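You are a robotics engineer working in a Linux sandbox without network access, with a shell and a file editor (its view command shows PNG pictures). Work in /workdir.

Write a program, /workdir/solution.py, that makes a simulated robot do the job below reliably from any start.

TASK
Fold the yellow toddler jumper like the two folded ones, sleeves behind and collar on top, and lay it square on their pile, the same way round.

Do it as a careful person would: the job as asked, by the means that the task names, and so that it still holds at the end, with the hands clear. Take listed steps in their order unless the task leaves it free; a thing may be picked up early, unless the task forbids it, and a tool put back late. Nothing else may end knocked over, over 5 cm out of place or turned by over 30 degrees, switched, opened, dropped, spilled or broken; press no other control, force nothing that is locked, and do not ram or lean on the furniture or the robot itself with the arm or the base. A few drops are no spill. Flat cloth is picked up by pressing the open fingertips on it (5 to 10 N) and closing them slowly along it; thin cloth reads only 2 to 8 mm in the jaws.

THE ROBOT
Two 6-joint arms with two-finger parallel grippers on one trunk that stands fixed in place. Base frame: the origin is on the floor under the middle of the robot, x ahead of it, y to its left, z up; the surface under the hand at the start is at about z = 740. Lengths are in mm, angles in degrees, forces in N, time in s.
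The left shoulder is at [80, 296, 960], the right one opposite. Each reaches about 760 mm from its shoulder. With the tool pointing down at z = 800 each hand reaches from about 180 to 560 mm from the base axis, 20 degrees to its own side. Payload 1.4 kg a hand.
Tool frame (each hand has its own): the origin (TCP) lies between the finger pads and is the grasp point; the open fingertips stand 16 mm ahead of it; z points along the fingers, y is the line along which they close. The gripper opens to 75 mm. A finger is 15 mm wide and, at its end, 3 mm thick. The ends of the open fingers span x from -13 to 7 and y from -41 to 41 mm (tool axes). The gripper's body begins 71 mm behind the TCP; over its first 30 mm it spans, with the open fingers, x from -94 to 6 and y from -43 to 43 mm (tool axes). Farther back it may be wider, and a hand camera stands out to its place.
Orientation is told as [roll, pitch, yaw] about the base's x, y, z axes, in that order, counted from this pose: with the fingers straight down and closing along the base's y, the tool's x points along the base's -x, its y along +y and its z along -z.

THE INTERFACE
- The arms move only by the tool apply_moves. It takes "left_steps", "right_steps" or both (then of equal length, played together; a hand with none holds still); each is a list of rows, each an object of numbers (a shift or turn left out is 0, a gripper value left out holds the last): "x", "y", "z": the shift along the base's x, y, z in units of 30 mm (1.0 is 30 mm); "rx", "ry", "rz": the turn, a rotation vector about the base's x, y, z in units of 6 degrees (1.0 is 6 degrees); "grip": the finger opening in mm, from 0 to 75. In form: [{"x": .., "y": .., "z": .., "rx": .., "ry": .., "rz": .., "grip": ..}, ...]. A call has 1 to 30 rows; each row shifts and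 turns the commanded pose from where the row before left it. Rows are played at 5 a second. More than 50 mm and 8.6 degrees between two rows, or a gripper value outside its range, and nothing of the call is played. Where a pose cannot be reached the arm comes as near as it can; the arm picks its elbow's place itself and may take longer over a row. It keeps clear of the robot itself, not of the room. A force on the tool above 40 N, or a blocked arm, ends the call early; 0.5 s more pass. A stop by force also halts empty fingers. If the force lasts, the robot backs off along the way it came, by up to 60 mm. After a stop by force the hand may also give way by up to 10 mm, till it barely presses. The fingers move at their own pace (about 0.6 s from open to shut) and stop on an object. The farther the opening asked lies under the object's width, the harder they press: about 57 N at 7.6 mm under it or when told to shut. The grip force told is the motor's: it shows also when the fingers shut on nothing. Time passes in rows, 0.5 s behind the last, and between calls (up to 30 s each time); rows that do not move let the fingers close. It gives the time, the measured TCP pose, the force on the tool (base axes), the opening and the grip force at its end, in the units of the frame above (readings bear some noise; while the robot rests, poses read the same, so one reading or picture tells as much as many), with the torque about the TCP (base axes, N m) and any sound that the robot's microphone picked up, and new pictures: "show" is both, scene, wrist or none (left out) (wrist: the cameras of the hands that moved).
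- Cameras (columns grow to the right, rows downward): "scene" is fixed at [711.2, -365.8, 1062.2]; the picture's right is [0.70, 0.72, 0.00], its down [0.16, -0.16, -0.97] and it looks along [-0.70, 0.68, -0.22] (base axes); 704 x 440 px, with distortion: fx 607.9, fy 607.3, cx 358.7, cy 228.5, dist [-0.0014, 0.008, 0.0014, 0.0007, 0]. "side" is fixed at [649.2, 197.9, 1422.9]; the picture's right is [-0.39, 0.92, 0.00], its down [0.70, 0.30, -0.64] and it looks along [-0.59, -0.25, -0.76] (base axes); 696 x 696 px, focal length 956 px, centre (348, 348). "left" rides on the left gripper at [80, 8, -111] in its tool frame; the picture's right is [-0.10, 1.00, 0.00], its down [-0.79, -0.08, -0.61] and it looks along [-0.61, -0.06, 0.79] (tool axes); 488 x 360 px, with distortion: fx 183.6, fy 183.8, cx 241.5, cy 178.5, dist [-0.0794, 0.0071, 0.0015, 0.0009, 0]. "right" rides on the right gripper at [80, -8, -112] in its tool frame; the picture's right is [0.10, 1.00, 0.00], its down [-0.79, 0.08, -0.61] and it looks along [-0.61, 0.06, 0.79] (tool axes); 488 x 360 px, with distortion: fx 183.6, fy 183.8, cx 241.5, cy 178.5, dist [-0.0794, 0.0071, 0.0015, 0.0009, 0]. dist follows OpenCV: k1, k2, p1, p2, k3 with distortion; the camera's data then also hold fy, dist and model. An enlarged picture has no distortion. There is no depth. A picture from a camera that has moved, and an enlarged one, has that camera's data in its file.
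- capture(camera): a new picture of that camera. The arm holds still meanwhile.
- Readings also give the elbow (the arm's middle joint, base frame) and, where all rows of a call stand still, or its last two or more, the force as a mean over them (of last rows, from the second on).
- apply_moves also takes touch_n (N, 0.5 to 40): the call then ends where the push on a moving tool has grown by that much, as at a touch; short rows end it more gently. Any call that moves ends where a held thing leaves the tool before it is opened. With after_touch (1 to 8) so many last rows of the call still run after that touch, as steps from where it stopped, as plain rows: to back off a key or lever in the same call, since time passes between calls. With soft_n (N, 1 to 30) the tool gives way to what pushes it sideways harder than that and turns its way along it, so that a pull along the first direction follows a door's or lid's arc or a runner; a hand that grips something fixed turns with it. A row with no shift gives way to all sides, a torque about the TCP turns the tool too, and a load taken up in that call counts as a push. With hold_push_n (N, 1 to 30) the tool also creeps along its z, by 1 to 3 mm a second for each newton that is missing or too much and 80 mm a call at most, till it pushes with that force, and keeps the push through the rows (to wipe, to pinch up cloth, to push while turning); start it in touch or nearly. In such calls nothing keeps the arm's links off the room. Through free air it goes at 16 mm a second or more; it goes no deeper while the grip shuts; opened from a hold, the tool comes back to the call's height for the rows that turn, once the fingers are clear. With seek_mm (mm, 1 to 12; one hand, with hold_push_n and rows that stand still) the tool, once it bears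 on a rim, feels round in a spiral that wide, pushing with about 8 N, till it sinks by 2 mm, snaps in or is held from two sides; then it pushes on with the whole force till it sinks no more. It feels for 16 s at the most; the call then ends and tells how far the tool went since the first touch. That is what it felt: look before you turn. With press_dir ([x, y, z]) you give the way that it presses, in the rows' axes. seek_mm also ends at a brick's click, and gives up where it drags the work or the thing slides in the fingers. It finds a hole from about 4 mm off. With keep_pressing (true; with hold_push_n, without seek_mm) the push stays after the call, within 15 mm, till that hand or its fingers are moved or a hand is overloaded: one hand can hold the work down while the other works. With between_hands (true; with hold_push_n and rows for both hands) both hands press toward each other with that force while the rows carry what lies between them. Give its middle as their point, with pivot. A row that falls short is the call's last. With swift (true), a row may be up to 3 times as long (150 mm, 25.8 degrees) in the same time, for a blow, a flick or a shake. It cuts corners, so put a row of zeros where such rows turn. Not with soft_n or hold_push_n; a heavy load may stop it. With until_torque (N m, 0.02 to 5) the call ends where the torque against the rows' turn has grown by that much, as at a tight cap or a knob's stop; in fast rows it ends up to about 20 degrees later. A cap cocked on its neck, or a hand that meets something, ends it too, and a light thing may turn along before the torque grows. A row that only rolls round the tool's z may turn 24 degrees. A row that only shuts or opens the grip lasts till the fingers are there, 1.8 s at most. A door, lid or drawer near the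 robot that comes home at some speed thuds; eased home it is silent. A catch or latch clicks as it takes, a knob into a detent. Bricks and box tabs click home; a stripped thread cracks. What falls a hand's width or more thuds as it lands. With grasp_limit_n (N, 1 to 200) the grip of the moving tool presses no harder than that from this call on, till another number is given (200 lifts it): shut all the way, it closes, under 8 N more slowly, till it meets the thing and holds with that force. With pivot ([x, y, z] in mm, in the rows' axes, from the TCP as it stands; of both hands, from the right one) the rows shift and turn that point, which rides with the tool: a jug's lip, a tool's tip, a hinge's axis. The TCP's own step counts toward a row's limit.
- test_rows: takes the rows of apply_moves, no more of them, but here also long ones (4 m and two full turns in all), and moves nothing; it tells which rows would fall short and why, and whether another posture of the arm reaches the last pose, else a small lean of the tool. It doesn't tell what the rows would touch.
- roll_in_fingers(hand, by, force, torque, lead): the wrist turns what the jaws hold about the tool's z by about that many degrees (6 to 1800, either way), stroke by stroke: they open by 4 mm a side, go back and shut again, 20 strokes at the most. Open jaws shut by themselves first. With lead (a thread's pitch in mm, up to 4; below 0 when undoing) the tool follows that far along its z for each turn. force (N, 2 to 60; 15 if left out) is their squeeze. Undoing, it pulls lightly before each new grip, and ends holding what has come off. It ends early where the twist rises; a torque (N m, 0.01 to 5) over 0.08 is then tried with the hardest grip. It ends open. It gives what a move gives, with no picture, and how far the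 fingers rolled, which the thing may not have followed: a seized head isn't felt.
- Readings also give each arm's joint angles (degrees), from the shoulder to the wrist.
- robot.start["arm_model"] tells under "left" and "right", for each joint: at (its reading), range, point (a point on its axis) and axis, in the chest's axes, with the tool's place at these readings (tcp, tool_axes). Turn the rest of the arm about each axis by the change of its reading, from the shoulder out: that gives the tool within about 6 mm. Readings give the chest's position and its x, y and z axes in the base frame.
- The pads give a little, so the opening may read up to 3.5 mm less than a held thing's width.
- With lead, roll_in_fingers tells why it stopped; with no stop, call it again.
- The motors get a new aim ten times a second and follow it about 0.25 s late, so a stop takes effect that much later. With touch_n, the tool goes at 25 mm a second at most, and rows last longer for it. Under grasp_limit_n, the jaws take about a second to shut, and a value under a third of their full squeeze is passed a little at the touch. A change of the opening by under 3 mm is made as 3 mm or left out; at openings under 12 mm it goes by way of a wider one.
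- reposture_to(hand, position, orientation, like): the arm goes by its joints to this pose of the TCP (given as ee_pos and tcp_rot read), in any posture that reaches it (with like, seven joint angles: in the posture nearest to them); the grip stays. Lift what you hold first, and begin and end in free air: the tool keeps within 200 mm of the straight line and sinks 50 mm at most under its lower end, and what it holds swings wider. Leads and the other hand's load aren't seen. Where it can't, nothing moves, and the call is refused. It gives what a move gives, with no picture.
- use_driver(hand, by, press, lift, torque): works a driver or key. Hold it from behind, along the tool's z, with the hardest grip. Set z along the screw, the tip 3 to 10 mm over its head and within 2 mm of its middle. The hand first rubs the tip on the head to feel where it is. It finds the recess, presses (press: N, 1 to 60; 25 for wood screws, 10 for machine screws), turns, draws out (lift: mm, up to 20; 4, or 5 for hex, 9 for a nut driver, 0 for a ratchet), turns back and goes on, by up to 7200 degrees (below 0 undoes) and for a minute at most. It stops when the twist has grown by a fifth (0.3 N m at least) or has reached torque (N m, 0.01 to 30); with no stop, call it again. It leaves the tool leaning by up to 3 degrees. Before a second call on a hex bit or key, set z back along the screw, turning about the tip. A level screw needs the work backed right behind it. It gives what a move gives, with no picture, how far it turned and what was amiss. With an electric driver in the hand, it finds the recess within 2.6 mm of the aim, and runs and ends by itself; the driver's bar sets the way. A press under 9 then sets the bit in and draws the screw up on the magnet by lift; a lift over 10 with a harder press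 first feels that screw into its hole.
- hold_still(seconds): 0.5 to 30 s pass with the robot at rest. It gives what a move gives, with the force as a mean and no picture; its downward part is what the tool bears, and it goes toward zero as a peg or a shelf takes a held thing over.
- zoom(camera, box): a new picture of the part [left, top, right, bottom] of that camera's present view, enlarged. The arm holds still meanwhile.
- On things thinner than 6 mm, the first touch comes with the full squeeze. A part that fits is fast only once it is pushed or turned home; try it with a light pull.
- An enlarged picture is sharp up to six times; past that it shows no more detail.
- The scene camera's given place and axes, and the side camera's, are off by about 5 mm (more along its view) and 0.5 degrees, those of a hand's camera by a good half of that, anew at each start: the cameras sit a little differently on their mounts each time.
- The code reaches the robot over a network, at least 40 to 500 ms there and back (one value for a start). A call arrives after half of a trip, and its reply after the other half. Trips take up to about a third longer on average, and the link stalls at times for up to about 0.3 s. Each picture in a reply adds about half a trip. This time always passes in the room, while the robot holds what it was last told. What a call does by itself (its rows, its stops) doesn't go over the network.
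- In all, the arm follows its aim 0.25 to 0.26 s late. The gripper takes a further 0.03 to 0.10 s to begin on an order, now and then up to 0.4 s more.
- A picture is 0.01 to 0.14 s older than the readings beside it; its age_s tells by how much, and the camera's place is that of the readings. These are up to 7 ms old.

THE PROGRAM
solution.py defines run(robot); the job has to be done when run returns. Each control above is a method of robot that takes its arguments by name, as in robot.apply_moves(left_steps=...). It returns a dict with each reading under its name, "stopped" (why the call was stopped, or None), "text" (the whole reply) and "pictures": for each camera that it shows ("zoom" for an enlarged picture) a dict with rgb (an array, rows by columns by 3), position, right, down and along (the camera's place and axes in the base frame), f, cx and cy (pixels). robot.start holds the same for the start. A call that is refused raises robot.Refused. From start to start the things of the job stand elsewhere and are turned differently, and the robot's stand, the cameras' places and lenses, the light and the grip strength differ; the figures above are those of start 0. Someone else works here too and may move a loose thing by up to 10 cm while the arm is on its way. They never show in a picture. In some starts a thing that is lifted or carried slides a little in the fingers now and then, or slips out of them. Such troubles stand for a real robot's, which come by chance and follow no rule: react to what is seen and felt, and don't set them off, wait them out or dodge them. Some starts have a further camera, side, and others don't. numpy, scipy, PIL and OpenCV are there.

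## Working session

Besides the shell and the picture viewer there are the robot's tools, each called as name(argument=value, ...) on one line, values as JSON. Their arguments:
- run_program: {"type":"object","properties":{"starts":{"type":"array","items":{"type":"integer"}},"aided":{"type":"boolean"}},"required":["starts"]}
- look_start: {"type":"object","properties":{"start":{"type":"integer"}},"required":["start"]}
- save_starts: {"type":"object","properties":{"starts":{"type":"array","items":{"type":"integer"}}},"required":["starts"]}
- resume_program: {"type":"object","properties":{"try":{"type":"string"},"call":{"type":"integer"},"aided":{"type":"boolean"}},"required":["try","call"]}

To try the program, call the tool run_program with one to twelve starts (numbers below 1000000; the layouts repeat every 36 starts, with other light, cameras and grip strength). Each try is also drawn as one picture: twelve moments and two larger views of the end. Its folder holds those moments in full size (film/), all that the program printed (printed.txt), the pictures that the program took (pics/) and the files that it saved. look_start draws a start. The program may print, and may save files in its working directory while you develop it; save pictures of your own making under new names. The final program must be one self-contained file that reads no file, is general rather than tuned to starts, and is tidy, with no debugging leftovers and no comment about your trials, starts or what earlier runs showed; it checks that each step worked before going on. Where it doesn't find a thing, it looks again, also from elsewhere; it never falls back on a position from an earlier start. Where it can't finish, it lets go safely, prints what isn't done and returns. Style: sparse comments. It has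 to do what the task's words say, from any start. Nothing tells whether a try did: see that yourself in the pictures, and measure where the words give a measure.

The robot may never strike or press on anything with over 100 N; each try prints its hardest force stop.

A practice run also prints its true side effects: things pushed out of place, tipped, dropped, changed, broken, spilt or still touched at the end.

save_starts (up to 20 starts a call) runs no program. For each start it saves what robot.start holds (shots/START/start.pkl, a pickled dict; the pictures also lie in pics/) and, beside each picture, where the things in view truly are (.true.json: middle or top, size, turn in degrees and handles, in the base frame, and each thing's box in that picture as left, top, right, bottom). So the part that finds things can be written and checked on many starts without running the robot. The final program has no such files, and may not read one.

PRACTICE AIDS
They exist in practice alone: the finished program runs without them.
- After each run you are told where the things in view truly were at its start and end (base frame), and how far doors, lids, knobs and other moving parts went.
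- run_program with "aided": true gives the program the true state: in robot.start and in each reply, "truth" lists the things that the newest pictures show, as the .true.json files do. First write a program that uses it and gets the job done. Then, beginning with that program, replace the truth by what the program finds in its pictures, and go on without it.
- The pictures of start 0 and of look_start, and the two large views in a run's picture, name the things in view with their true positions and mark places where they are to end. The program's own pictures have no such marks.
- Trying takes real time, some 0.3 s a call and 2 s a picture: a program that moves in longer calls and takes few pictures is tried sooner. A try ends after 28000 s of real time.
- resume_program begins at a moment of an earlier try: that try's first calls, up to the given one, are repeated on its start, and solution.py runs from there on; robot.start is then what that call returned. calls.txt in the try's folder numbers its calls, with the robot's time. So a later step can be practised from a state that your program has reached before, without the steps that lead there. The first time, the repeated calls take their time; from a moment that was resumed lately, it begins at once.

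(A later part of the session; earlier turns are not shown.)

run_program(starts=[0], aided=true)

```text
start 0: the program ran to its end; ended at 12 s after 10 calls; force stops 1, the hardest at 40 N; side effects: none; picture: runs/004_start0/film.png
truly, at the start (base frame, mm): yellow toddler jumper middle [359.0, 101.0, 742.0], its own corners (two of the hem, then the upper outer ends) [[259.0, 454.0, 746.0], [257.0, -252.0, 746.0], [500.0, -64.0, 741.0], [501.0, 265.0, 741.0]], the middle of its top edge [542.0, 100.0, 742.0], 100% lying open; folded toddler jumper middle [302.0, -454.0, 778.0], turned -89.0 degrees; folded toddler jumper middle [296.0, -447.0, 753.0], turned -91.0 degrees
truly, at the end (base frame, mm): yellow toddler jumper middle [359.0, 101.0, 742.0], its own corners (two of the hem, then the upper outer ends) [[259.0, 454.0, 746.0], [257.0, -252.0, 746.0], [500.0, -64.0, 741.0], [501.0, 265.0, 741.0]], the middle of its top edge [542.0, 100.0, 742.0], 100% lying open; folded toddler jumper middle [301.0, -452.0, 778.0], turned -89.0 degrees; folded toddler jumper middle [296.0, -446.0, 753.0], turned -91.0 degrees
nt angles: [32.2, 24.4, 0.0, 70.7, 87.4, 88.9, 32.0]
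right_elbow: [169.1, -231.0, 1200.2]
right hand out of reach, approached as far as the arm can: row 2 (row 2: joint 4 at its end (1 is at the shoulder); short by 17.0 mm and 1.0 degrees)
left joints allow a turn about the tool's z of: [130.0, -110.0]
right joints allow a turn about the tool's z of: [80.0, -20.0]
chest position: [0.0, 0.3, 960.0]
chest axes: [[1.0, 0.0, 0.0], [0.0, 1.0, 0.0], [0.0, 0.0, 1.0]]
{'position': array([ 251.5, -109. , 1115.9]), 'right': array([-0.098 ,  0.9952, -0.0031]), 'down': array([0.8139, 0.082 , 0.5752]), 'along': array([ 0.5727,  0.0538, -0.818 ]), 'f': 143.9, 'cx': 243.0, 'cy': 180.4, 'age_s': 0.118, 'rgb': (360, 488, 3)}
0.78 times; it has an f, cx and cy of its own
{'position': array([ 251.5, -109. , 1115.9]), 'right': array([-0.098 ,  0.9952, -0.0031]), 'down': array([0.8139, 0.0821, 0.5752]), 'along': array([ 0.5727,  0.0538, -0.818 ]), 'f': 321.1, 'cx': 239.6, 'cy': 356.9, 'age_s': 0.111, 'rgb': (360, 488, 3)}
3.8045408725738525
still t=2.8 
    left [ 319.2  236.8 1021.5] [0.4, 1.7, 0.1] err [-10.8 -13.2 -98.5] [ 0.4 -8.3  0.1] F [-1.0, 0.0, -1.2] w 75.0 0.0
    right [ 326.7 -102.3 1001.1] [-0.4, 2.6, 0.1] err [  -3.3   47.7 -118.9] [-0.4 -7.4  0.1] F [-0.1, -0.9, -0.4] w 75.0 0.1
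still t=4.0 
    left [ 319.3  236.8 1021.5] [0.4, 1.7, 0.1] err [-10.7 -13.2 -98.5] [ 0.4 -8.3  0.1] F [0.6, -0.5, 0.1] w 75.0 0.1
    right [ 326.8 -102.3 1001.1] [-0.4, 2.6, 0.1] err [  -3.2   47.7 -118.9] [-0.4 -7.4  0.1] F [0.3, -0.3, -0.4] w 75.0 0.1
out t=6.4 
    left [ 320.4  425.7 1019.8] [0.1, 1.8, 0.2] err [  -9.6  -24.3 -100.2] [ 0.1 -8.2  0.2] F [-2.2, -0.3, -0.9] w 75.0 0.1
    right [ 324.6 -451.  1002.5] [-0.1, 2.3, 0.0] err [  -5.4   49.  -117.5] [-0.1 -7.7  0. ] F [-0.4, 1.6, 1.0] w 75.0 0.0
low t=8.7 stopped in row 6 (right hand): the force on the tool passed its limit at 40 N (the readings are from after the stop); the commanded pose is now the measured one
    left [320.7 427.9 912.1] [0.6, -25.1, 0.1] err [ -9.3 -22.1 -87.9] [ 0.6 -5.1  0.3] F [-0.4, -0.1, -1.0] w 75.0 0.0
    right [ 327.2 -413.   807.1] [0.3, 2.4, 0.3] err [ -2.8  47.  -92.9] [ 0.3 -7.6  0.3] F [-0.5, -0.3, 0.5] w 75.0 0.2
back t=11.5 
    left [246.4 293.7 955.4] [0.8, 25.8, 0.1] err [ -3.6  -6.3 -94.6] [  0.7 -11.2  -0.3] F [0.2, -0.1, 0.3] w 75.0 0.1
    right [ 251.9 -262.   947. ] [0.0, 28.0, 0.4] err [   1.9   38.  -103. ] [ 0.  -9.   0.4] F [0.3, -0.2, -0.4] w 75.0 0.0
19.455150604248047
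```

```bash
cd /workdir/runs/004_start0; ls . pics film; head -c 2500 printed.txt; cat calls.txt | cut -c1-200
```

```text
.:
calls.txt
film
film.png
log.pkl
pics
printed.txt
solution.py

film:
00_0s.png
01_0s.png
02_1s.png
03_1s.png
04_6s.png
05_6s.png
06_9s.png
07_9s.png
08_11s.png
09_11s.png
10_12s.png
11_12s.png

pics:
000_left.json
000_left.png
000_right.json
000_right.png
000_scene.json
000_scene.png
000_side.json
000_side.png
001_left.json
001_left.png
001_right.json
001_right.png
001_scene.json
001_scene.png
002_zoom.json
002_zoom.png
003_zoom.json
003_zoom.png
006_left.json
006_left.png
006_right.json
006_right.png
006_scene.json
006_scene.png
007_side.json
007_side.png
008_left.json
008_left.png
008_right.json
008_right.png
008_scene.json
008_scene.png
009_zoom.json
009_zoom.png
010_left.json
010_left.png
010_right.json
010_right.png
010_scene.json
010_scene.png
up t=1.0 
    left [ 319.2  236.7 1021.5] [0.4, 1.7, 0.1] err [-10.8 -13.3 -98.5] [ 0.4 -8.3  0.1] F [-0.8, 0.0, -0.7] w 75.0 0.1
    right [ 325.4 -101.5 1000.2] [-0.5, 2.8, 0.2] err [  -4.6   48.5 -119.8] [-0.5 -7.2  0.3] F [-2.2, -1.0, -0.7] w 75.0 0.1
2.5826098918914795
clock: 1.0
left_ee_pos: [319.2, 236.7, 1021.5]
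left_tcp_rot: [0.4, 1.7, 0.1]
left_ft_force: [-0.8, 0.0, -0.7]
left_wrist_torque: [0.01, 0.04, 0.01]
left_grip_width: 75.0
left_grasp_force: 0.1
left_joint angles: [11.8, 10.5, 0.0, 84.0, 87.3, 90.0, 11.9]
left_elbow: [127.0, 285.9, 1220.0]
left hand out of reach, approached as far as the arm can: row 2 (row 2: joint 4 at its end (1 is at the shoulder); short by 24.0 mm and 2.0 degrees)
right_ee_pos: [325.4, -101.5, 1000.2]
right_tcp_rot: [-0.5, 2.8, 0.2]
right_ft_force: [-2.2, -1.0, -0.7]
right_wrist_torque: [0.01, -0.02, 0.05]
right_grip_width: 75.0
right_grasp_force: 0.1
right_joint angles: [32.2, 24.4, 0.0, 70.7, 87.4, 88.9, 32.0]
right_elbow: [169.1, -231.0, 1200.2]
right hand out of reach, approached as far as the arm can: row 2 (row 2: joint 4 at its end (1 is at the shoulder); short by 17.0 mm and 1.0 degrees)
left joints allow a turn about the tool's z of: [130.0, -110.0]
right joints allow a turn about the tool's z of: [80.0, -20.0]
chest position: [0.0, 0.3, 960.0]
chest axes: [[1.0, 0.0, 0.0], [0.0, 1.0, 0.0], [0.0, 0.0, 1.0]]
{'position': array([ 251.5, -109. , 1115.9]), 'right': array([-0.098 ,  0.9952, -0.0031]), 'down': array([0.8139, 0.082 , 0.5752]), 'along': array([ 0.5727,  0.0538, -0.818 ]), 'f': 143.9, 'cx': 243.0, 'cy': 180.4, 'age_s': 0.118, 'rgb': (360, 488, 3)}
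0.78 times; it has an f, cx and cy of its own
{'position': array([ 251.5, -109. , 1115.9]), 'right': array([-0.098 ,  0.9952, -0.0031]), 'down': array([0.8139, 0.0821, 0.5752]), 'along': array([ 0.5727,  0.0538, -0.818 ]), 'f': 321.1, 'cx': 239.6, 'cy': 356.9, 'age_s': 0.111, 'rgb': (360, 488, 3)}
3.8045408725738525
still t=2.8 
    left [ 319.2  236.8 1021.5] [0.4, 1.7, 0.1] err [-10.8 -13.2 -98.5] [ 0.4 -8.3  0.1] F [-1.0, 0.0, -1.2] w 75.0 0.0
    right [ 326.7 -102.3 1001.1] [-0.4, 2.6, 0.1] err [  -3.3   47.7 -118.9] [-0.4 -7.4  0.1] F [-0.1, -0.9, -0.4] w 75.0 0.1
still t=4.0 
    left [ 319.3  236.8 1021.5] [0.4, 1.7, 0.1] err [-10.7 -13.2 -98.5] [ 0.4 -8.3  0.1] F [0.6, -0.5, 0.1] w 75.0 0.1
    right [ 326.8 -102.3 1001.1] [-0.4, 2.6, 0.1] err [  -3.2   47.7 -118.9] [-0.4 -7.4  0.1] F [0.3, -0.3, -0.4] w 75.0 0.1
out t=6.4 
    left [ 320.4  425.7 11 1.0 s apply_moves
2 1.3 s zoom
3 1.5 s zoom
4 2.8 s apply_moves
5 4.0 s apply_moves
6 6.4 s apply_moves
7 6.7 s capture
8 8.7 s apply_moves
9 9.0 s zoom
10 11.5 s apply_moves
```

View /workdir/runs/004_start0/film.png

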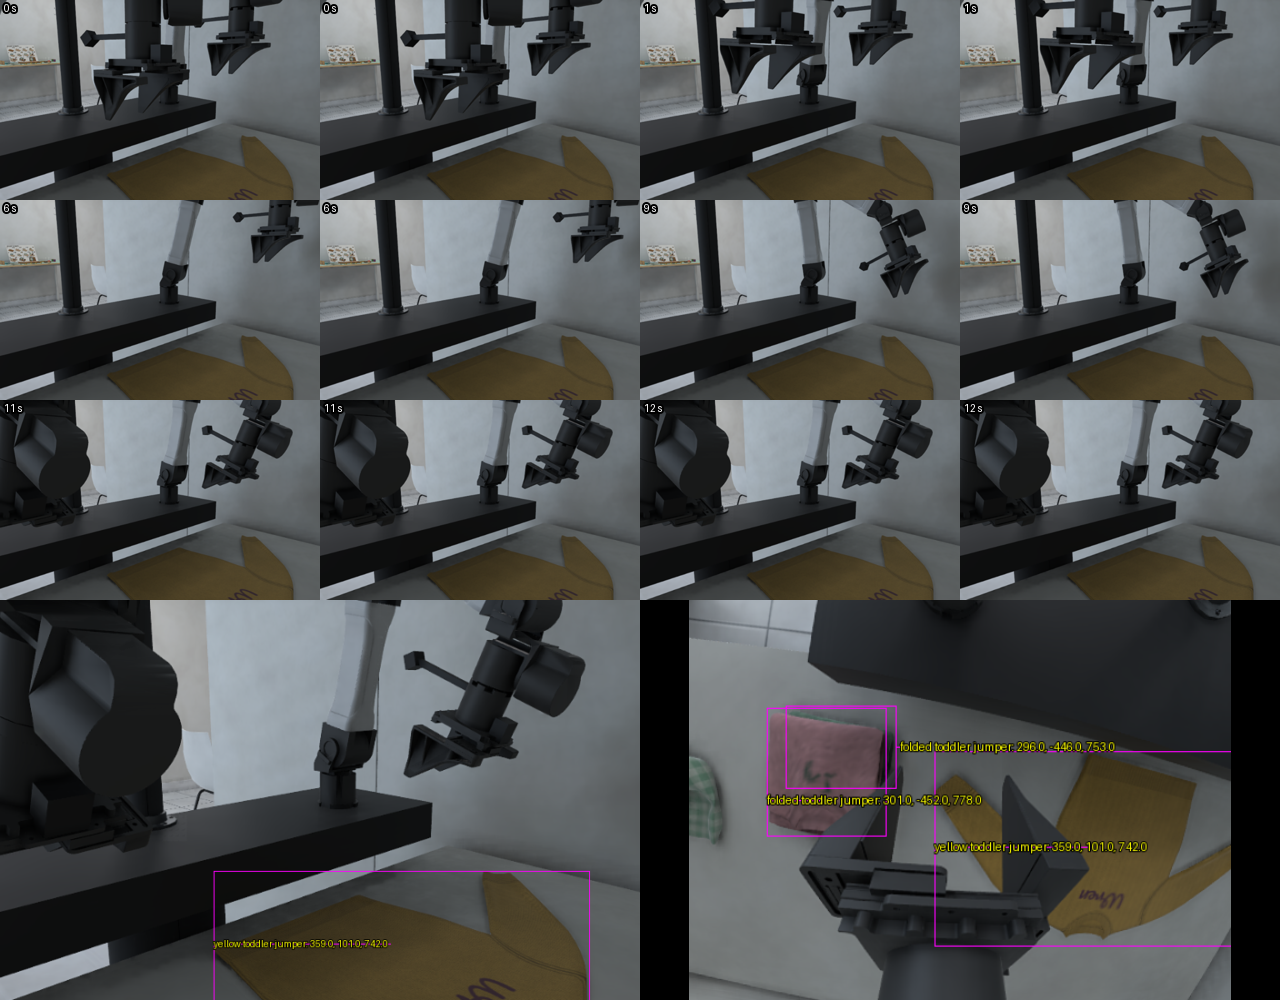

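```bash
cd /workdir/dev && cat > kin.py <<'EOF'
import numpy as np, cv2, pickle
from scipy.spatial.transform import Rotation as Rot
R0 = np.diag([-1.0, 1.0, -1.0])
def rpy(r, p, y):
    return Rot.from_euler('xyz', [r, p, y], degrees=True).as_matrix() @ R0
def expm(v): return cv2.Rodrigues(np.asarray(v, float))[0]
def rotvec(R): return Rot.from_matrix(R).as_rotvec()
IDX=[0,1,3,4,5,6]
class Arm:
    def __init__(s, start, hand):
        m = start['arm_model'][hand]
        s.q0 = np.radians(np.array(m['at'])[IDX])
        s.lim = np.radians(np.array(m['range'])[IDX])
        s.pt = np.array(m['point'])[IDX] + start['chest position']
        s.ax = np.array(m['axis'])[IDX]; s.ax/=np.linalg.norm(s.ax,axis=1)[:,None]
        s.p0 = np.array(m['tcp']) + start['chest position']
        u,_,v=np.linalg.svd(np.array(m['tool_axes']).T); s.R0=u@v
    def fk(s, q, full=False):
        R = np.eye(3); t = np.zeros(3); P=[];A=[]
        for i in range(6):
            P.append(R@s.pt[i]+t); A.append(R@s.ax[i])
            E = expm(s.ax[i]*(q[i]-s.q0[i]))
            t = R@(s.pt[i]-E@s.pt[i])+t; R = R@E
        p=R@s.p0+t
        if full: return p,R@s.R0,np.array(P),np.array(A)
        return p,R@s.R0
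    def ik(s, p, R, q=None, margin=0.0, it=40):
        if q is None:
            q=s.q0.copy()
            b=s.pt[0]; az=np.arctan2(p[1]-b[1],p[0]-b[0]); q[0]=az*s.ax[0][2]
            q[1:5]=np.radians([40,90,50,90])
        q=np.array(q,float)
        for _ in range(it):
            pp,RR,P,A=s.fk(q,True)
            e=np.r_[p-pp,200*rotvec(R@RR.T)]
            if np.abs(e).max()<0.2: break
            J=np.vstack([np.cross(A,pp-P).T,200*A.T])
            dq=np.linalg.solve(J.T@J+100*np.eye(6),J.T@e)
            dq*=min(1,0.4/np.abs(dq).max())
            q=np.clip(q+dq,s.lim[:,0]+margin,s.lim[:,1]-margin)
        return q,np.linalg.norm(e)
if __name__=='__main__':
    st=pickle.load(open('../shots/0/start.pkl','rb'))
    a=Arm(st,'right')
    _,log=pickle.load(open('../runs/004_start0/log.pkl','rb'))
    for tag,r,c in log:
        if c:
            p,R=a.fk(np.radians(np.array(r['right_joint angles'])[IDX])); print(np.round(p-r['right_ee_pos'],1), np.round(np.degrees(rotvec(R@rpy(*r['right_tcp_rot']).T)),2))
    p,R,P,A=a.fk(np.radians([0,0,90,90,90,0]),True); print(np.round(P,1),np.round(A,3),p,np.round(R,3))
    for z in [755,850,950,1050,1150,1250]:
        print('z',z,' pitch range (yaw 0) rows x, cols y')
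        ys=[-600,-450,-300,-150,0,150,300]
        print('     ',''.join('%12d'%y for y in ys))
        for x in range(200,751,75):
            row=''
            for y in ys:
                ok=[pt for pt in range(-110,41,10) if a.ik(np.array([x,y,z],float),rpy(0,pt,0),margin=0.03)[1]<1]
                row+='%12s'%('%d..%d'%(min(ok),max(ok)) if ok else '-')
            print('%5d'%x,row)
EOF
time python3 kin.py
```

```text
[0.3 0.5 0.3] [ 0.1  -0.1  -0.04]
[ 0.1  0.2 -0.3] [-0.02 -0.04 -0.03]
[ 0.   0.2 -0.3] [-0.02 -0.04 -0.03]
[0.1 0.5 0.4] [-0.04 -0.02  0.02]
[-0.1  0.4  0. ] [-0.05  0.06  0.02]
[-0.2  0.5 -0.1] [ 0.02 -0.03  0.  ]
[[  60.  -299.7  919.1]
 [  80.  -299.6  960. ]
 [  80.  -299.6 1224. ]
 [ 325.  -299.7 1284. ]
 [ 364.5 -299.7 1210.1]
 [ 325.  -299.7 1174.7]] [[ 0.  0.  1.]
 [ 0.  1.  0.]
 [ 0.  1. -0.]
 [ 0.  1. -0.]
 [-1.  0. -0.]
 [ 0. -0. -1.]] [ 280.94210584 -299.68264731 1043.72842497] [[-1.  0.  0.]
 [ 0.  1. -0.]
 [-0. -0. -1.]]
z 755  pitch range (yaw 0) rows x, cols y
              -600        -450        -300        -150           0         150         300
  200      -80..40     -70..40     -10..40     -70..40     -80..40     -80..20           -
  275      -80..40     -60..40     -30..40     -60..40     -80..40      -90..0           -
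  350      -80..20     -60..30     -50..40     -60..30     -80..20    -90..-10           -
  425       -80..0     -70..20     -60..20     -70..20      -80..0    -90..-30           -
  500     -80..-10      -70..0     -70..10      -70..0    -80..-10   -100..-50           -
  575     -90..-30    -80..-20    -80..-10    -80..-20    -90..-30    -90..-70           -
  650    -110..-50    -90..-30    -90..-30    -90..-30   -110..-50           -           -
  725     -90..-80   -110..-50   -100..-50   -110..-50    -90..-80           -           -
z 850  pitch range (yaw 0) rows x, cols y
              -600        -450        -300        -150           0         150         300
  200      -80..40     -70..40     -40..40     -70..40     -80..40     -80..10           -
  275      -80..30     -70..40     -40..40     -70..40     -80..30    -90..-10    -90..-90
  350      -80..10     -70..20     -60..30     -70..20     -80..10    -90..-20           -
  425       -80..0     -80..10     -70..20     -80..10      -80..0    -90..-40           -
  500     -90..-20      -80..0      -80..0      -80..0    -90..-20   -100..-50           -
  575     -90..-40    -90..-20    -80..-10    -90..-20    -90..-40   -110..-70           -
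  650    -100..-50    -90..-40    -90..-30    -90..-40   -100..-50           -           -
  725    -110..-70   -110..-50   -100..-50   -110..-50   -110..-70           -           -
z 950  pitch range (yaw 0) rows x, cols y
              -600        -450        -300        -150           0         150         300
  200      -80..20     -70..30     -50..20     -70..30     -80..20    -80..-20           -
  275      -90..10     -80..20     -70..20     -80..20     -90..10    -90..-30           -
  350       -90..0     -90..10     -70..10     -90..10      -90..0    -90..-40           -
  425     -90..-20      -90..0      -90..0      -90..0    -90..-20   -100..-50           -
  500    -100..-30    -90..-10    -90..-10    -90..-10   -100..-30   -100..-60           -
  575    -100..-40   -100..-30    -90..-20   -100..-30   -100..-40   -110..-70           -
  650    -110..-60   -100..-40   -100..-40   -100..-40   -110..-60           -           -
  725    -110..-80   -110..-60   -110..-60   -110..-60   -110..-80           -           -
z 1050  pitch range (yaw 0) rows x, cols y
              -600        -450        -300        -150           0         150         300
  200     -70..-20    -70..-20    -70..-20    -70..-20    -70..-20           -           -
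  275     -90..-20    -90..-10    -80..-10    -90..-10    -90..-20    -90..-60           -
  350    -100..-30   -100..-10   -100..-10   -100..-10   -100..-30   -100..-60           -
  425    -100..-30   -100..-20   -100..-20   -100..-20   -100..-30   -100..-70           -
  500    -100..-40   -100..-30   -100..-20   -100..-30   -100..-40   -110..-70           -
  575    -110..-60   -110..-40   -110..-40   -110..-40   -110..-60   -110..-80           -
  650    -110..-70   -110..-60   -110..-50   -110..-60   -110..-70           -           -
  725    -110..-90   -110..-70   -110..-70   -110..-70   -110..-90           -           -
z 1150  pitch range (yaw 0) rows x, cols y
              -600        -450        -300        -150           0         150         300
  200            -           -    -90..-50           -           -           -           -
  275     -90..-60   -100..-40   -110..-40   -100..-40    -90..-60    -90..-80           -
  350    -100..-50   -110..-40   -110..-30   -110..-40   -100..-50   -100..-80           -
  425    -110..-50   -110..-40   -110..-40   -110..-40   -110..-50   -110..-80           -
  500    -110..-60   -110..-50   -110..-40   -110..-50   -110..-60   -110..-90           -
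  575    -110..-70   -110..-60   -110..-50   -110..-60   -110..-70  -110..-100           -
  650    -110..-80   -110..-70   -110..-70   -110..-70   -110..-80           -           -
  725   -110..-110   -110..-80   -110..-80   -110..-80  -110..-110           -           -
z 1250  pitch range (yaw 0) rows x, cols y
              -600        -450        -300        -150           0         150         300
  200            -           -   -110..-60           -           -           -           -
  275    -100..-80   -110..-70   -110..-60   -110..-70   -100..-80  -100..-100           -
  350    -110..-70   -110..-60   -110..-50   -110..-60   -110..-70   -110..-90           -
  425    -110..-70   -110..-60   -110..-60   -110..-60   -110..-70  -110..-100           -
  500    -110..-80   -110..-70   -110..-60   -110..-70   -110..-80  -110..-100           -
  575    -110..-90   -110..-80   -110..-70   -110..-80   -110..-90           -           -
  650   -110..-100   -110..-90   -110..-80   -110..-90  -110..-100           -           -
  725            -  -110..-100  -110..-100  -110..-100           -           -           -
real	0m29.881s
user	0m29.914s
sys	0m0.052s
```

```bash
cd /workdir; python3 -c "
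import pickle,cv2,numpy as np
ims=[]
for i in range(36):
    s=pickle.load(open(f'shots/{i}/start.pkl','rb'))
    P=s['pictures']
    f=lambda a:cv2.resize(a,(int(a.shape[1]*170/a.shape[0]),170),interpolation=cv2.INTER_AREA)
    a=np.hstack([f(P['scene']['rgb']),f(P['side']['rgb'])])
    b=np.zeros((172,450,3),np.uint8); b[:170,:min(450,a.shape[1])]=a[:,:450]
    cv2.putText(b,str(i),(5,25),0,0.8,(255,0,0),2)
    ims.append(b)
m=np.vstack([np.hstack(ims[j:j+4]) for j in range(0,36,4)])
cv2.imwrite(f'v/m.png',m[:,:,::-1])
"
```

```text
(no output)
```

View /workdir/v/m.png

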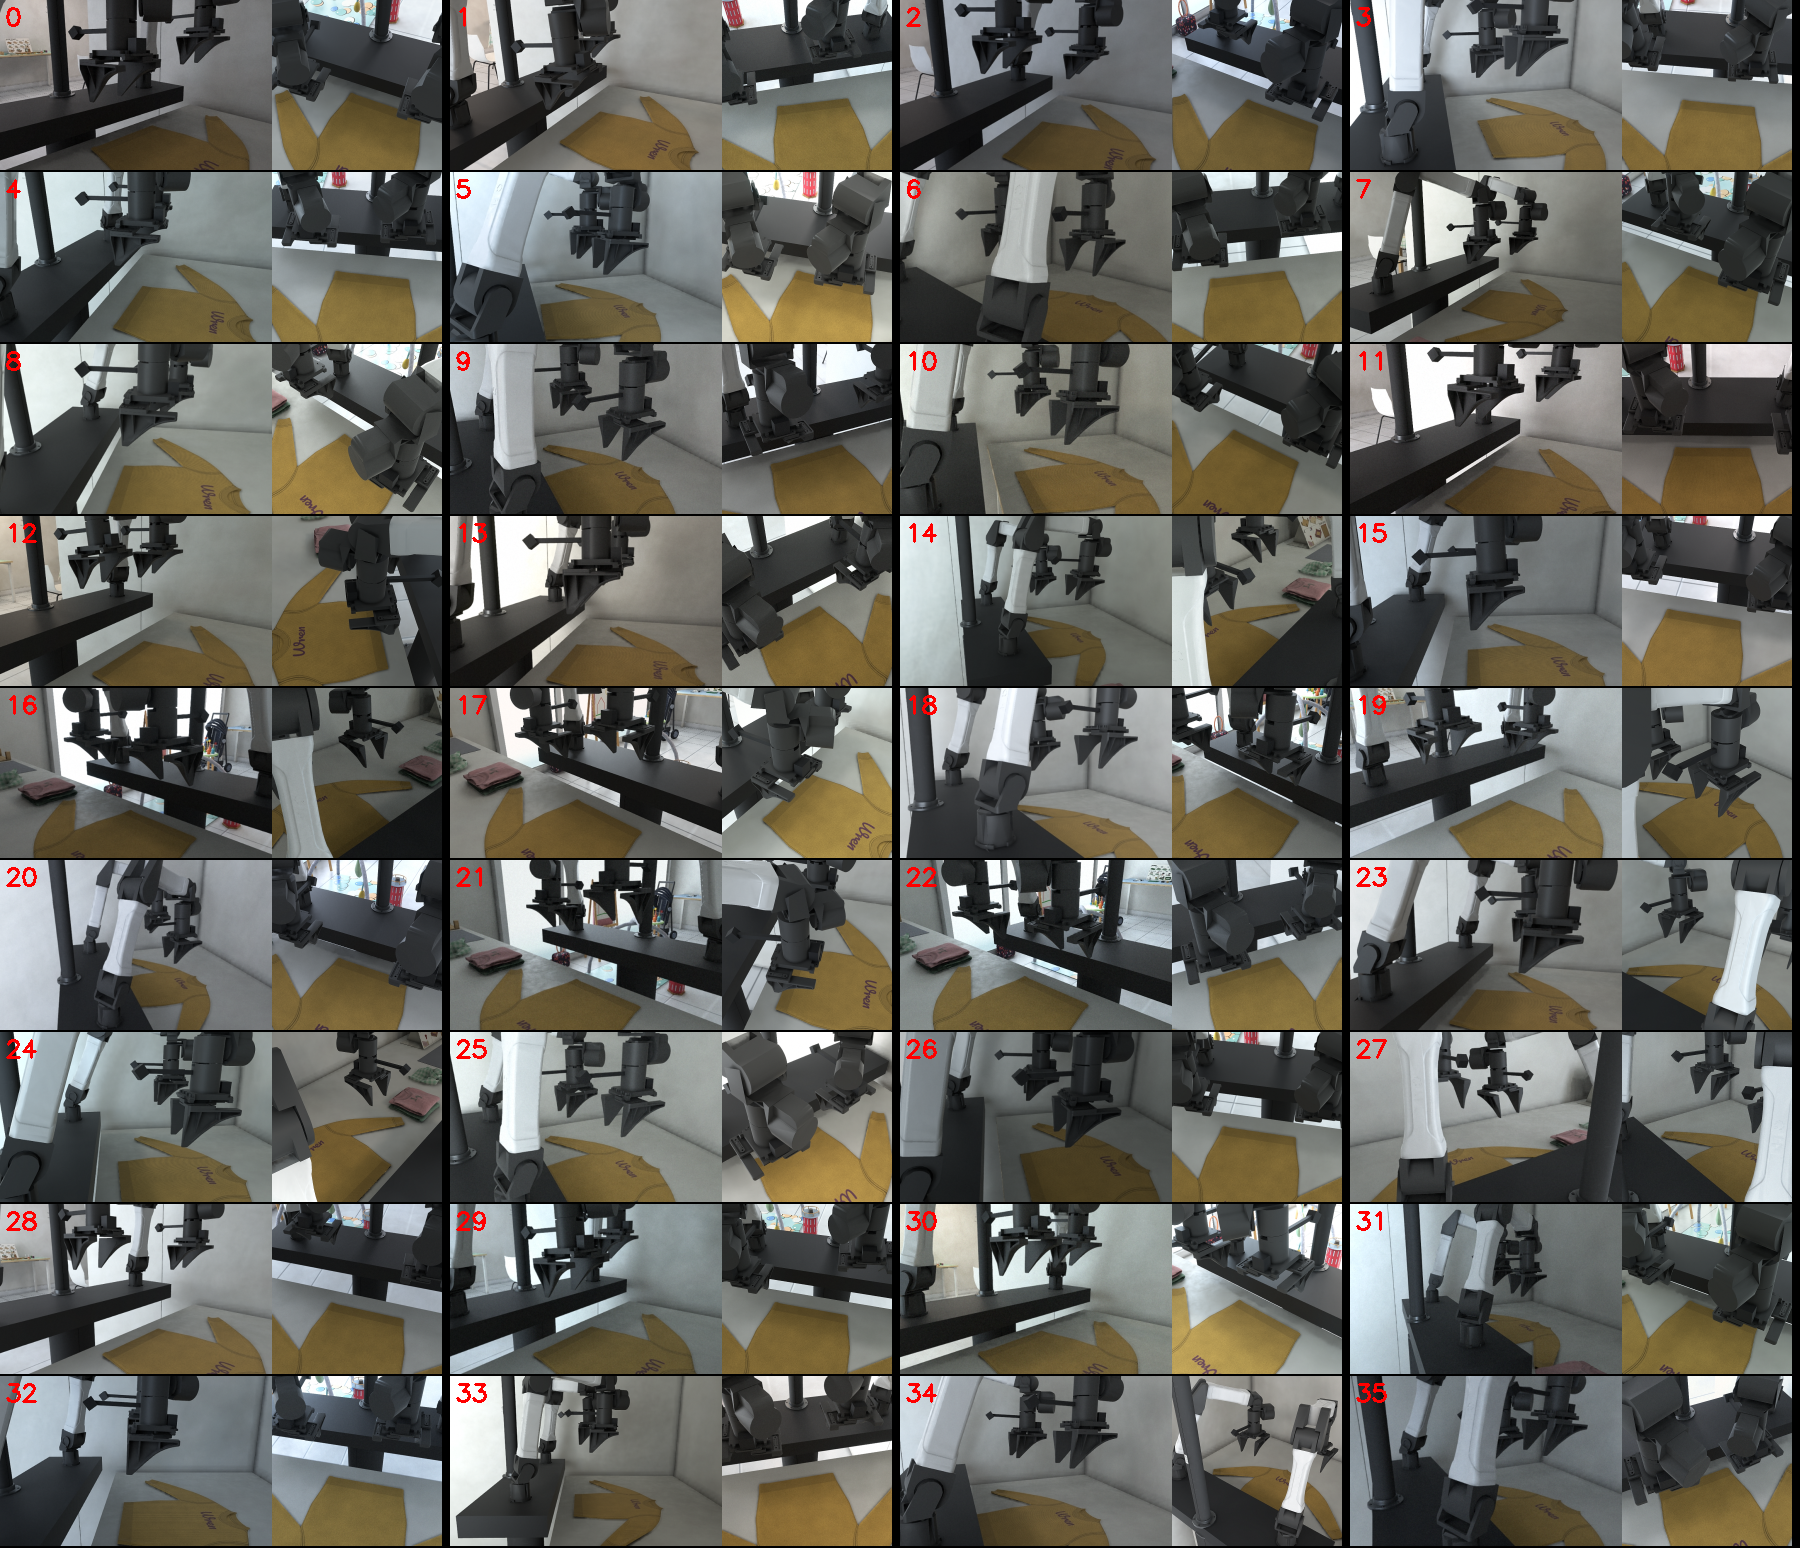

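```bash
cd /workdir/dev && cat > vis.py <<'EOF'
import numpy as np, cv2, pickle, json
def project(pic, P):
    d = np.asarray(P,float) - pic['position']
    z = d @ pic['along']; zz=np.where(z>1,z,np.nan)
    x = d @ pic['right']/zz; y = d @ pic['down']/zz
    k = pic.get('dist')
    if k is not None:
        r2 = x*x+y*y; g = 1+k[0]*r2+k[1]*r2**2+k[4]*r2**3
        g=np.where(r2<5,g,np.nan)
        x, y = x*g+2*k[2]*x*y+k[3]*(r2+2*x*x), y*g+k[2]*(r2+2*y*y)+2*k[3]*x*y
    return np.stack([pic['f']*x+pic['cx'], pic.get('fy',pic['f'])*y+pic['cy']],-1)
def ortho(pic, z=742, xr=(100,750), yr=(-750,550), s=1.0):
    xs=np.arange(xr[1],xr[0],-s); ys=np.arange(yr[1],yr[0],-s)
    X,Y=np.meshgrid(xs,ys,indexing='ij')
    uv=np.nan_to_num(project(pic,np.stack([X,Y,np.full_like(X,z)],-1)),nan=-10).astype(np.float32)
    return cv2.remap(pic['rgb'],uv[...,0],uv[...,1],cv2.INTER_LINEAR)
def grid(im,xr=(100,750), yr=(-750,550), s=1.0,step=100):
    im=im.copy(); o=im.copy()
    for x in range(int(np.ceil(xr[0]/step)*step),int(xr[1]),step):
        r=int((xr[1]-x)/s); cv2.line(o,(0,r),(im.shape[1],r),(0,255,255),1); cv2.putText(im,str(x),(2,r-2),0,0.4,(0,255,255));cv2.putText(o,str(x),(2,r-2),0,0.4,(0,255,255))
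    for y in range(int(np.ceil(yr[0]/step)*step),int(yr[1]),step):
        c=int((yr[1]-y)/s); cv2.line(o,(c,0),(c,im.shape[0]),(0,255,255),1); cv2.putText(im,str(y),(c+2,12),0,0.4,(0,255,255));cv2.putText(o,str(y),(c+2,12),0,0.4,(0,255,255))
    return cv2.addWeighted(im,0.75,o,0.25,0)
def mark(im,p,xr=(100,750), yr=(-750,550), s=1.0,col=(255,0,0)):
    cv2.circle(im,(int((yr[1]-p[1])/s),int((xr[1]-p[0])/s)),3,col,-1)
def save(name,im): cv2.imwrite('/workdir/v/'+name+'.png',im[:,:,::-1])
def bright(im,t=170): return np.clip(im*(t/np.percentile(im,80)),0,255).astype(np.uint8)
EOF
python3 -c "
from vis import *
i=8
s=pickle.load(open(f'../shots/{i}/start.pkl','rb'))
t=json.load(open(f'../shots/{i}/pics/000_right.true.json'))['things'][0]
ims=[]
for c in ['left','right','scene','side']:
    kw=dict(xr=(0,900),yr=(-800,700),s=1.6)
    im=grid(ortho(s['pictures'][c],**kw),**kw)
    for p in t['own_corners']+t['corners']+[t['neck']]: mark(im,p,**kw)
    ims.append(im)
save('a',np.vstack([np.hstack(ims[:2]),np.hstack(ims[2:])]))
"
```

```text
(no output)
```

View /workdir/v/a.png

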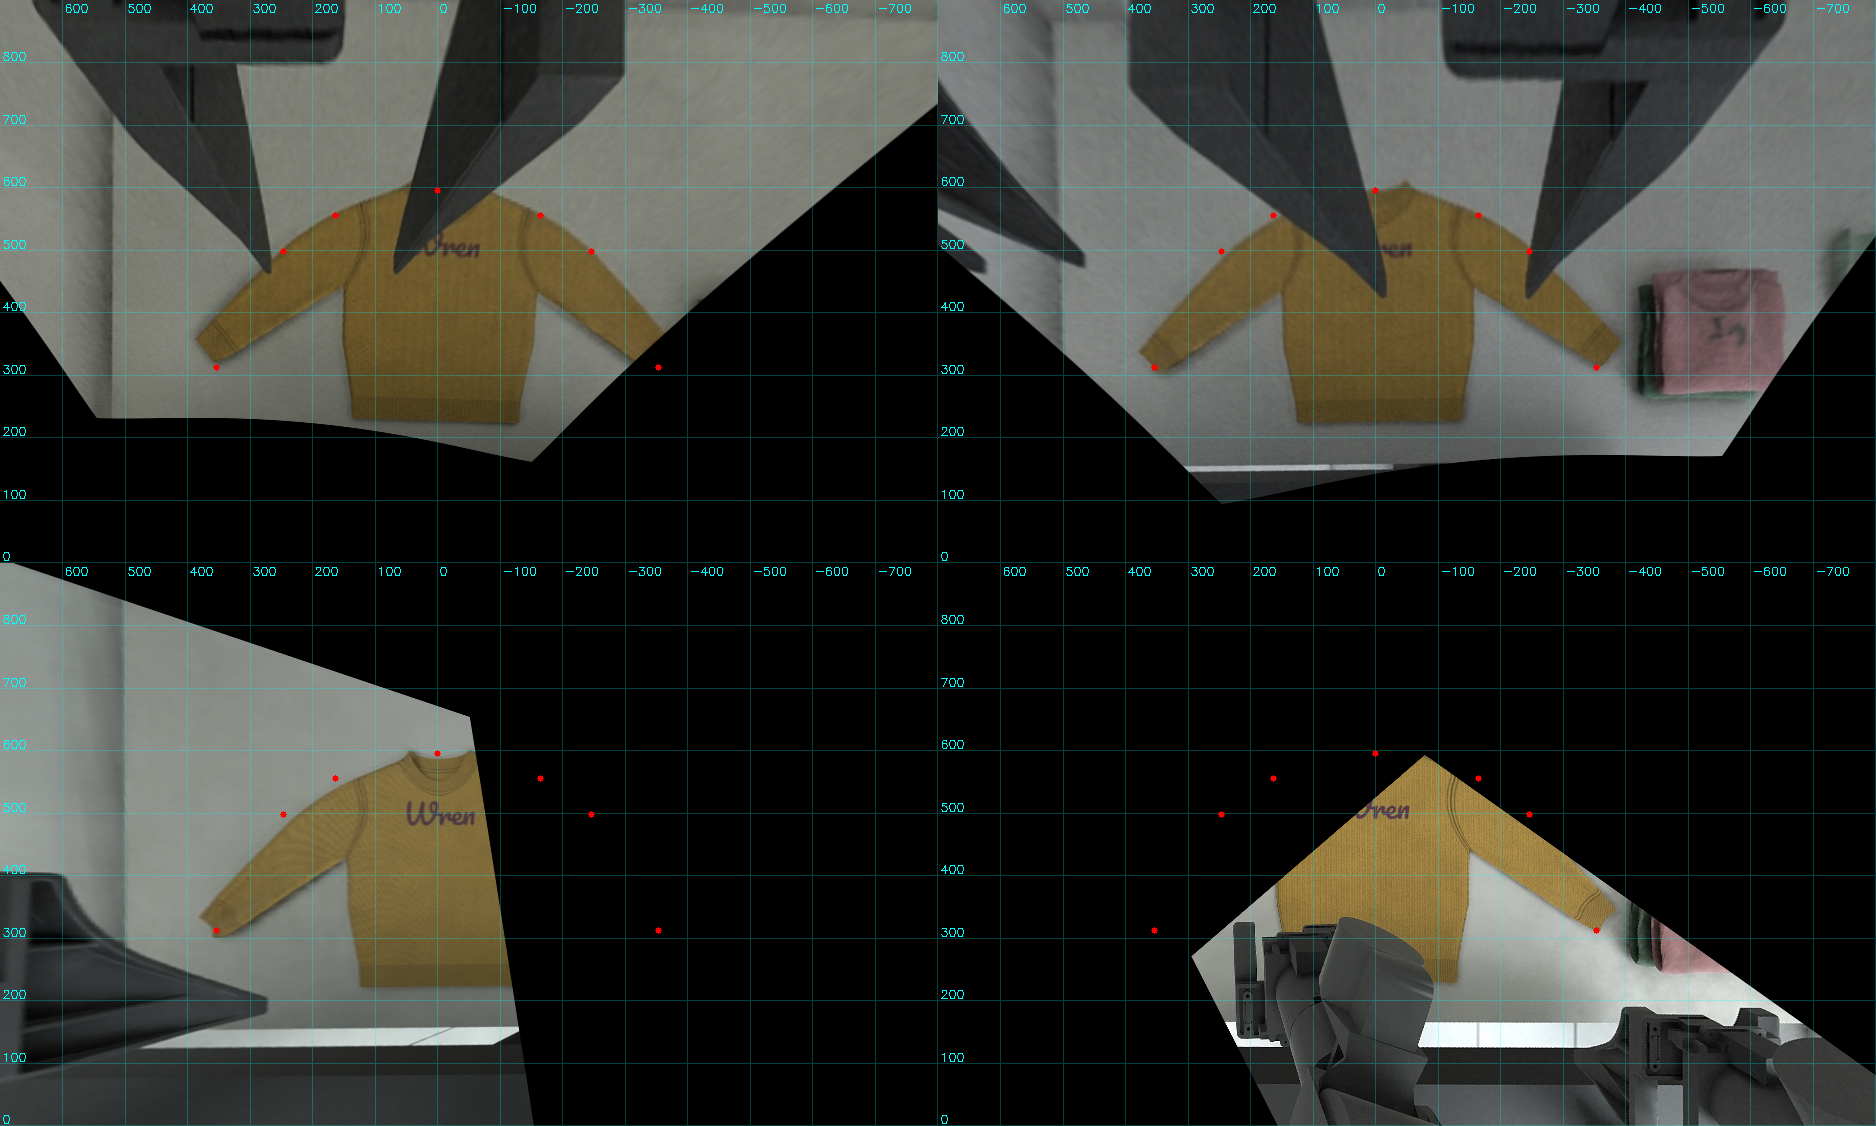

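```bash
cd /workdir/dev && cat > lib0.py <<'EOF'
import time, pickle
import numpy as np, cv2
from scipy.spatial.transform import Rotation as Rot, Slerp

R0 = np.diag([-1.0, 1.0, -1.0])
HANDS = ('left', 'right')
IDX = [0, 1, 3, 4, 5, 6]

def rpy(r, p, y):
    return Rot.from_euler('xyz', [r, p, y], degrees=True).as_matrix() @ R0

def rotvec(R):
    return Rot.from_matrix(R).as_rotvec()

def expm(v):
    return cv2.Rodrigues(np.asarray(v, float))[0]

def V(*a):
    return np.array(a, float)

class Arm:
    def __init__(s, m):
        s.q0 = np.radians(np.array(m['at'])[IDX])
        s.lim = np.radians(np.array(m['range'])[IDX])
        s.pt = np.array(m['point'])[IDX] + [0, 0, 960]
        s.ax = np.array(m['axis'])[IDX]; s.ax /= np.linalg.norm(s.ax, axis=1)[:, None]
        s.p0 = np.array(m['tcp']) + [0, 0, 960]
        u, _, v = np.linalg.svd(np.array(m['tool_axes']).T); s.R0 = u @ v
    def fk(s, q):
        R = np.eye(3); t = np.zeros(3); P = []; A = []
        for i in range(6):
            P.append(R @ s.pt[i] + t); A.append(R @ s.ax[i])
            E = expm(s.ax[i] * (q[i] - s.q0[i]))
            t = R @ (s.pt[i] - E @ s.pt[i]) + t; R = R @ E
        return R @ s.p0 + t, R @ s.R0, np.array(P), np.array(A)
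    def ik(s, p, R, q=None, margin=0.02, it=40):
        if q is None:
            q = s.q0.copy()
            b = s.pt[0]; q[0] = np.arctan2(p[1] - b[1], p[0] - b[0]) * s.ax[0][2]
            q[1:5] = np.radians([40, 90, 50, 90])
        q = np.array(q, float)
        for _ in range(it):
            pp, RR, P, A = s.fk(q)
            e = np.r_[p - pp, 200 * rotvec(R @ RR.T)]
            if np.abs(e).max() < 0.2: break
            J = np.vstack([np.cross(A, pp - P).T, 200 * A.T])
            dq = np.linalg.solve(J.T @ J + 100 * np.eye(6), J.T @ e)
            dq *= min(1, 0.4 / np.abs(dq).max())
            q = np.clip(q + dq, s.lim[:, 0] + margin, s.lim[:, 1] - margin)
        return q, np.linalg.norm(e)

MODEL = pickle.load(open('/workdir/shots/0/start.pkl', 'rb'))['arm_model'] if False else None

class Bot:
    def __init__(s, robot):
        s.r = robot
        s.last = robot.start
        s.arm = {h: Arm(ARM_MODEL[h]) for h in HANDS}
        s.cmd = {h: s.pose(h) for h in HANDS}
        s.log = []
        s.t0 = time.time()
        s.verbose = True
    def pose(s, h):
        return np.array(s.last[h + '_ee_pos'], float), rpy(*s.last[h + '_tcp_rot'])
    def keep(s, res, tag, hands=HANDS):
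        s.last = res
        s.log.append((tag, dict(res), {h: (s.cmd[h][0].copy(), s.cmd[h][1].copy()) for h in HANDS}))
        print('#%d' % len(s.log), tag, 't=%.1f' % res['clock'], 'real %.0f' % (time.time() - s.t0), res['stopped'] or '')
        for h in hands:
            p, R = s.pose(h)
            print('   ', h[0], p, res[h + '_tcp_rot'], 'err', np.round(p - s.cmd[h][0], 1), np.round(np.degrees(rotvec(R @ s.cmd[h][1].T)), 1), 'F', res[h + '_ft_force'], 'w', res[h + '_grip_width'], res[h + '_grasp_force'])
        for l in res['text'].split('\n'):
            if not l.startswith(('clock', 'left_', 'right_', 'chest', 'left joints', 'right joints', 'stopped')): print('    |', l[:300])
        return res
    def path(s, tag='', step=30, turn=7, n=1, grip=None, **kw):
        ways = {h: kw.pop(h) for h in HANDS if h in kw}
        rows = {h + '_steps': [] for h in ways}
        for k in range(len(next(iter(ways.values())))):
            need = n
            for h in ways:
                p, R = ways[h][k][:2]
                need = max(need, np.linalg.norm(np.array(p) - s.cmd[h][0]) / step, np.degrees(np.linalg.norm(rotvec(R @ s.cmd[h][1].T))) / turn)
            m = int(np.ceil(need))
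            for h in ways:
                p, R = ways[h][k][:2]
                d = (np.array(p) - s.cmd[h][0]) / m
                w = rotvec(R @ s.cmd[h][1].T) / m
                q = None
                for i in range(1, m + 1):
                    q, e = s.arm[h].ik(s.cmd[h][0] + i * d, expm(w * i) @ s.cmd[h][1], q)
                    if e > 2:
                        s.save()
                        raise RuntimeError('unreachable %s %s %s %s' % (tag, h, s.cmd[h][0] + i * d, np.degrees(q)))
                row = dict(zip(('x', 'y', 'z', 'rx', 'ry', 'rz'), map(float, [*(d / 30), *(np.degrees(w) / 6)])))
                if grip is not None: row['grip'] = grip
                rows[h + '_steps'] += [row] * m
                s.cmd[h] = (np.array(p, float), R)
        total = len(next(iter(rows.values())))
        show = kw.pop('show', None)
        for i in range(0, total, 30):
            if show and i + 30 >= total: kw['show'] = show
            res = s.r.apply_moves(**{k: v[i:i + 30] for k, v in rows.items()}, **kw)
            s.keep(res, tag, list(ways))
            if res['stopped'] or 'out of reach' in res['text']:
                s.sync(); break
        return res
    def sync(s, hands=HANDS):
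        for h in hands: s.cmd[h] = s.pose(h)
    def go(s, tag='', **kw):
        for h in HANDS:
            if h in kw: kw[h] = [kw[h]]
        return s.path(tag, **kw)
    def rows(s, tag, **kw):
        res = s.r.apply_moves(**kw)
        return s.keep(res, tag, [h for h in HANDS if h + '_steps' in kw])
    def snap(s, cam, tag='', box=None):
        res = s.r.zoom(camera=cam, box=box) if box else s.r.capture(camera=cam)
        s.log.append((tag, dict(res), None))
        return res
    def save(s):
        pickle.dump((s.r.start, s.log), open('log.pkl', 'wb'))
EOF
sed -i '/^MODEL = /d' lib0.py
python3 -c "
import pickle
print('ARM_MODEL =',pickle.load(open('/workdir/shots/0/start.pkl','rb'))['arm_model'])" >> lib0.py
cat > e2.py <<'EOF'
def both(x, y, z, pitch, yc=0, yaw=0):
    return dict(left=(V(x, yc + y, z), rpy(0, pitch, -yaw)), right=(V(x, yc - y, z), rpy(0, pitch, yaw)))
def ways(*l):
    return {h: [d[h] for d in l] for h in HANDS}
def pinch(b, h, w=40, F=6):
    p, R = b.cmd[h]
    b.go('touch', **{h: (p - V(0, 0, 45), R)}, step=4, touch_n=4)
    b.sync([h])
    b.rows('close', **{h + '_steps': [dict(grip=w)] * 3 + [dict(grip=float(g)) for g in np.linspace(w, 0, 9)] + [dict(grip=0)] * 2}, hold_push_n=F, press_dir=[0, 0, -1])
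    b.sync([h])
def run(robot):
    b = Bot(robot)
    b.go('over', **both(555, 100, 785, -35), grip=40, show='both')
    for h in HANDS: pinch(b, h)
    b.go('lift', **both(555, 100, 800, -35), step=15, show='both')
    b.go('lift', **both(480, 100, 950, -50), step=25, show='both')
    b.go('lift', **both(450, 100, 1180, -70), step=25, show='both')
    b.snap('side')
    b.go('out', **both(620, 100, 1160, -80), step=25, show='both')
    b.go('down', **both(580, 100, 1050, -70), step=25, show='both')
    b.go('down', **both(420, 100, 880, -60), step=25, show='both')
    b.go('down', **both(290, 100, 775, -45), step=25, show='both')
    b.go('open', **both(290, 100, 775, -45), grip=40, n=3, show='both')
    b.go('away', **both(260, 100, 830, -30), show='both')
    b.go('look', **both(400, 160, 980, -15), grip=75, show='both')
    b.snap('side')
    b.save()
EOF
cat lib0.py e2.py > ../solution.py
cat > sheet.py <<'EOF'
import sys, pickle, numpy as np, cv2
from vis import *
def sheet(run, cams=('scene','side','left','right','zoom'), sel=None, H=300, W=1900, name='a', tags=None):
    st,log=pickle.load(open(f'/workdir/runs/{run}/log.pkl','rb'))
    ims=[]
    for i,(tag,r,c) in enumerate(log,1):
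        if sel and not sel(i): continue
        if tags and not any(t in tag for t in tags): continue
        for cam in cams:
            if cam in r.get('pictures',{}):
                a=bright(r['pictures'][cam]['rgb'],150)
                a=cv2.resize(a,(int(a.shape[1]*H/a.shape[0]),H),interpolation=cv2.INTER_AREA)
                cv2.putText(a,f'{i} {tag} {cam}',(3,14),0,0.5,(255,0,0),2); ims.append(a)
    tile(ims,W,name)
def tile(ims,W=1900,name='a'):
    H=max(a.shape[0] for a in ims)
    rows=[];x=W
    for a in ims:
        if x+a.shape[1]>W: rows.append(np.zeros((H,W,3),np.uint8)); x=0
        rows[-1][:a.shape[0],x:x+a.shape[1]]=a; x+=a.shape[1]+2
    save(name,np.vstack(rows))
if __name__=='__main__':
    import glob,os
    run=os.path.basename(sorted(glob.glob(f'/workdir/runs/{sys.argv[1]}*'))[-1])
    cams=sys.argv[2].split(',') if len(sys.argv)>2 else ('scene','side','left','right','zoom')
    H=int(sys.argv[3]) if len(sys.argv)>3 else 290
    lo,hi=(int(sys.argv[4]),int(sys.argv[5])) if len(sys.argv)>5 else (0,9999)
    sheet(run,cams,H=H,sel=lambda i:lo<=i<=hi)
EOF
```

```text
(no output)
```

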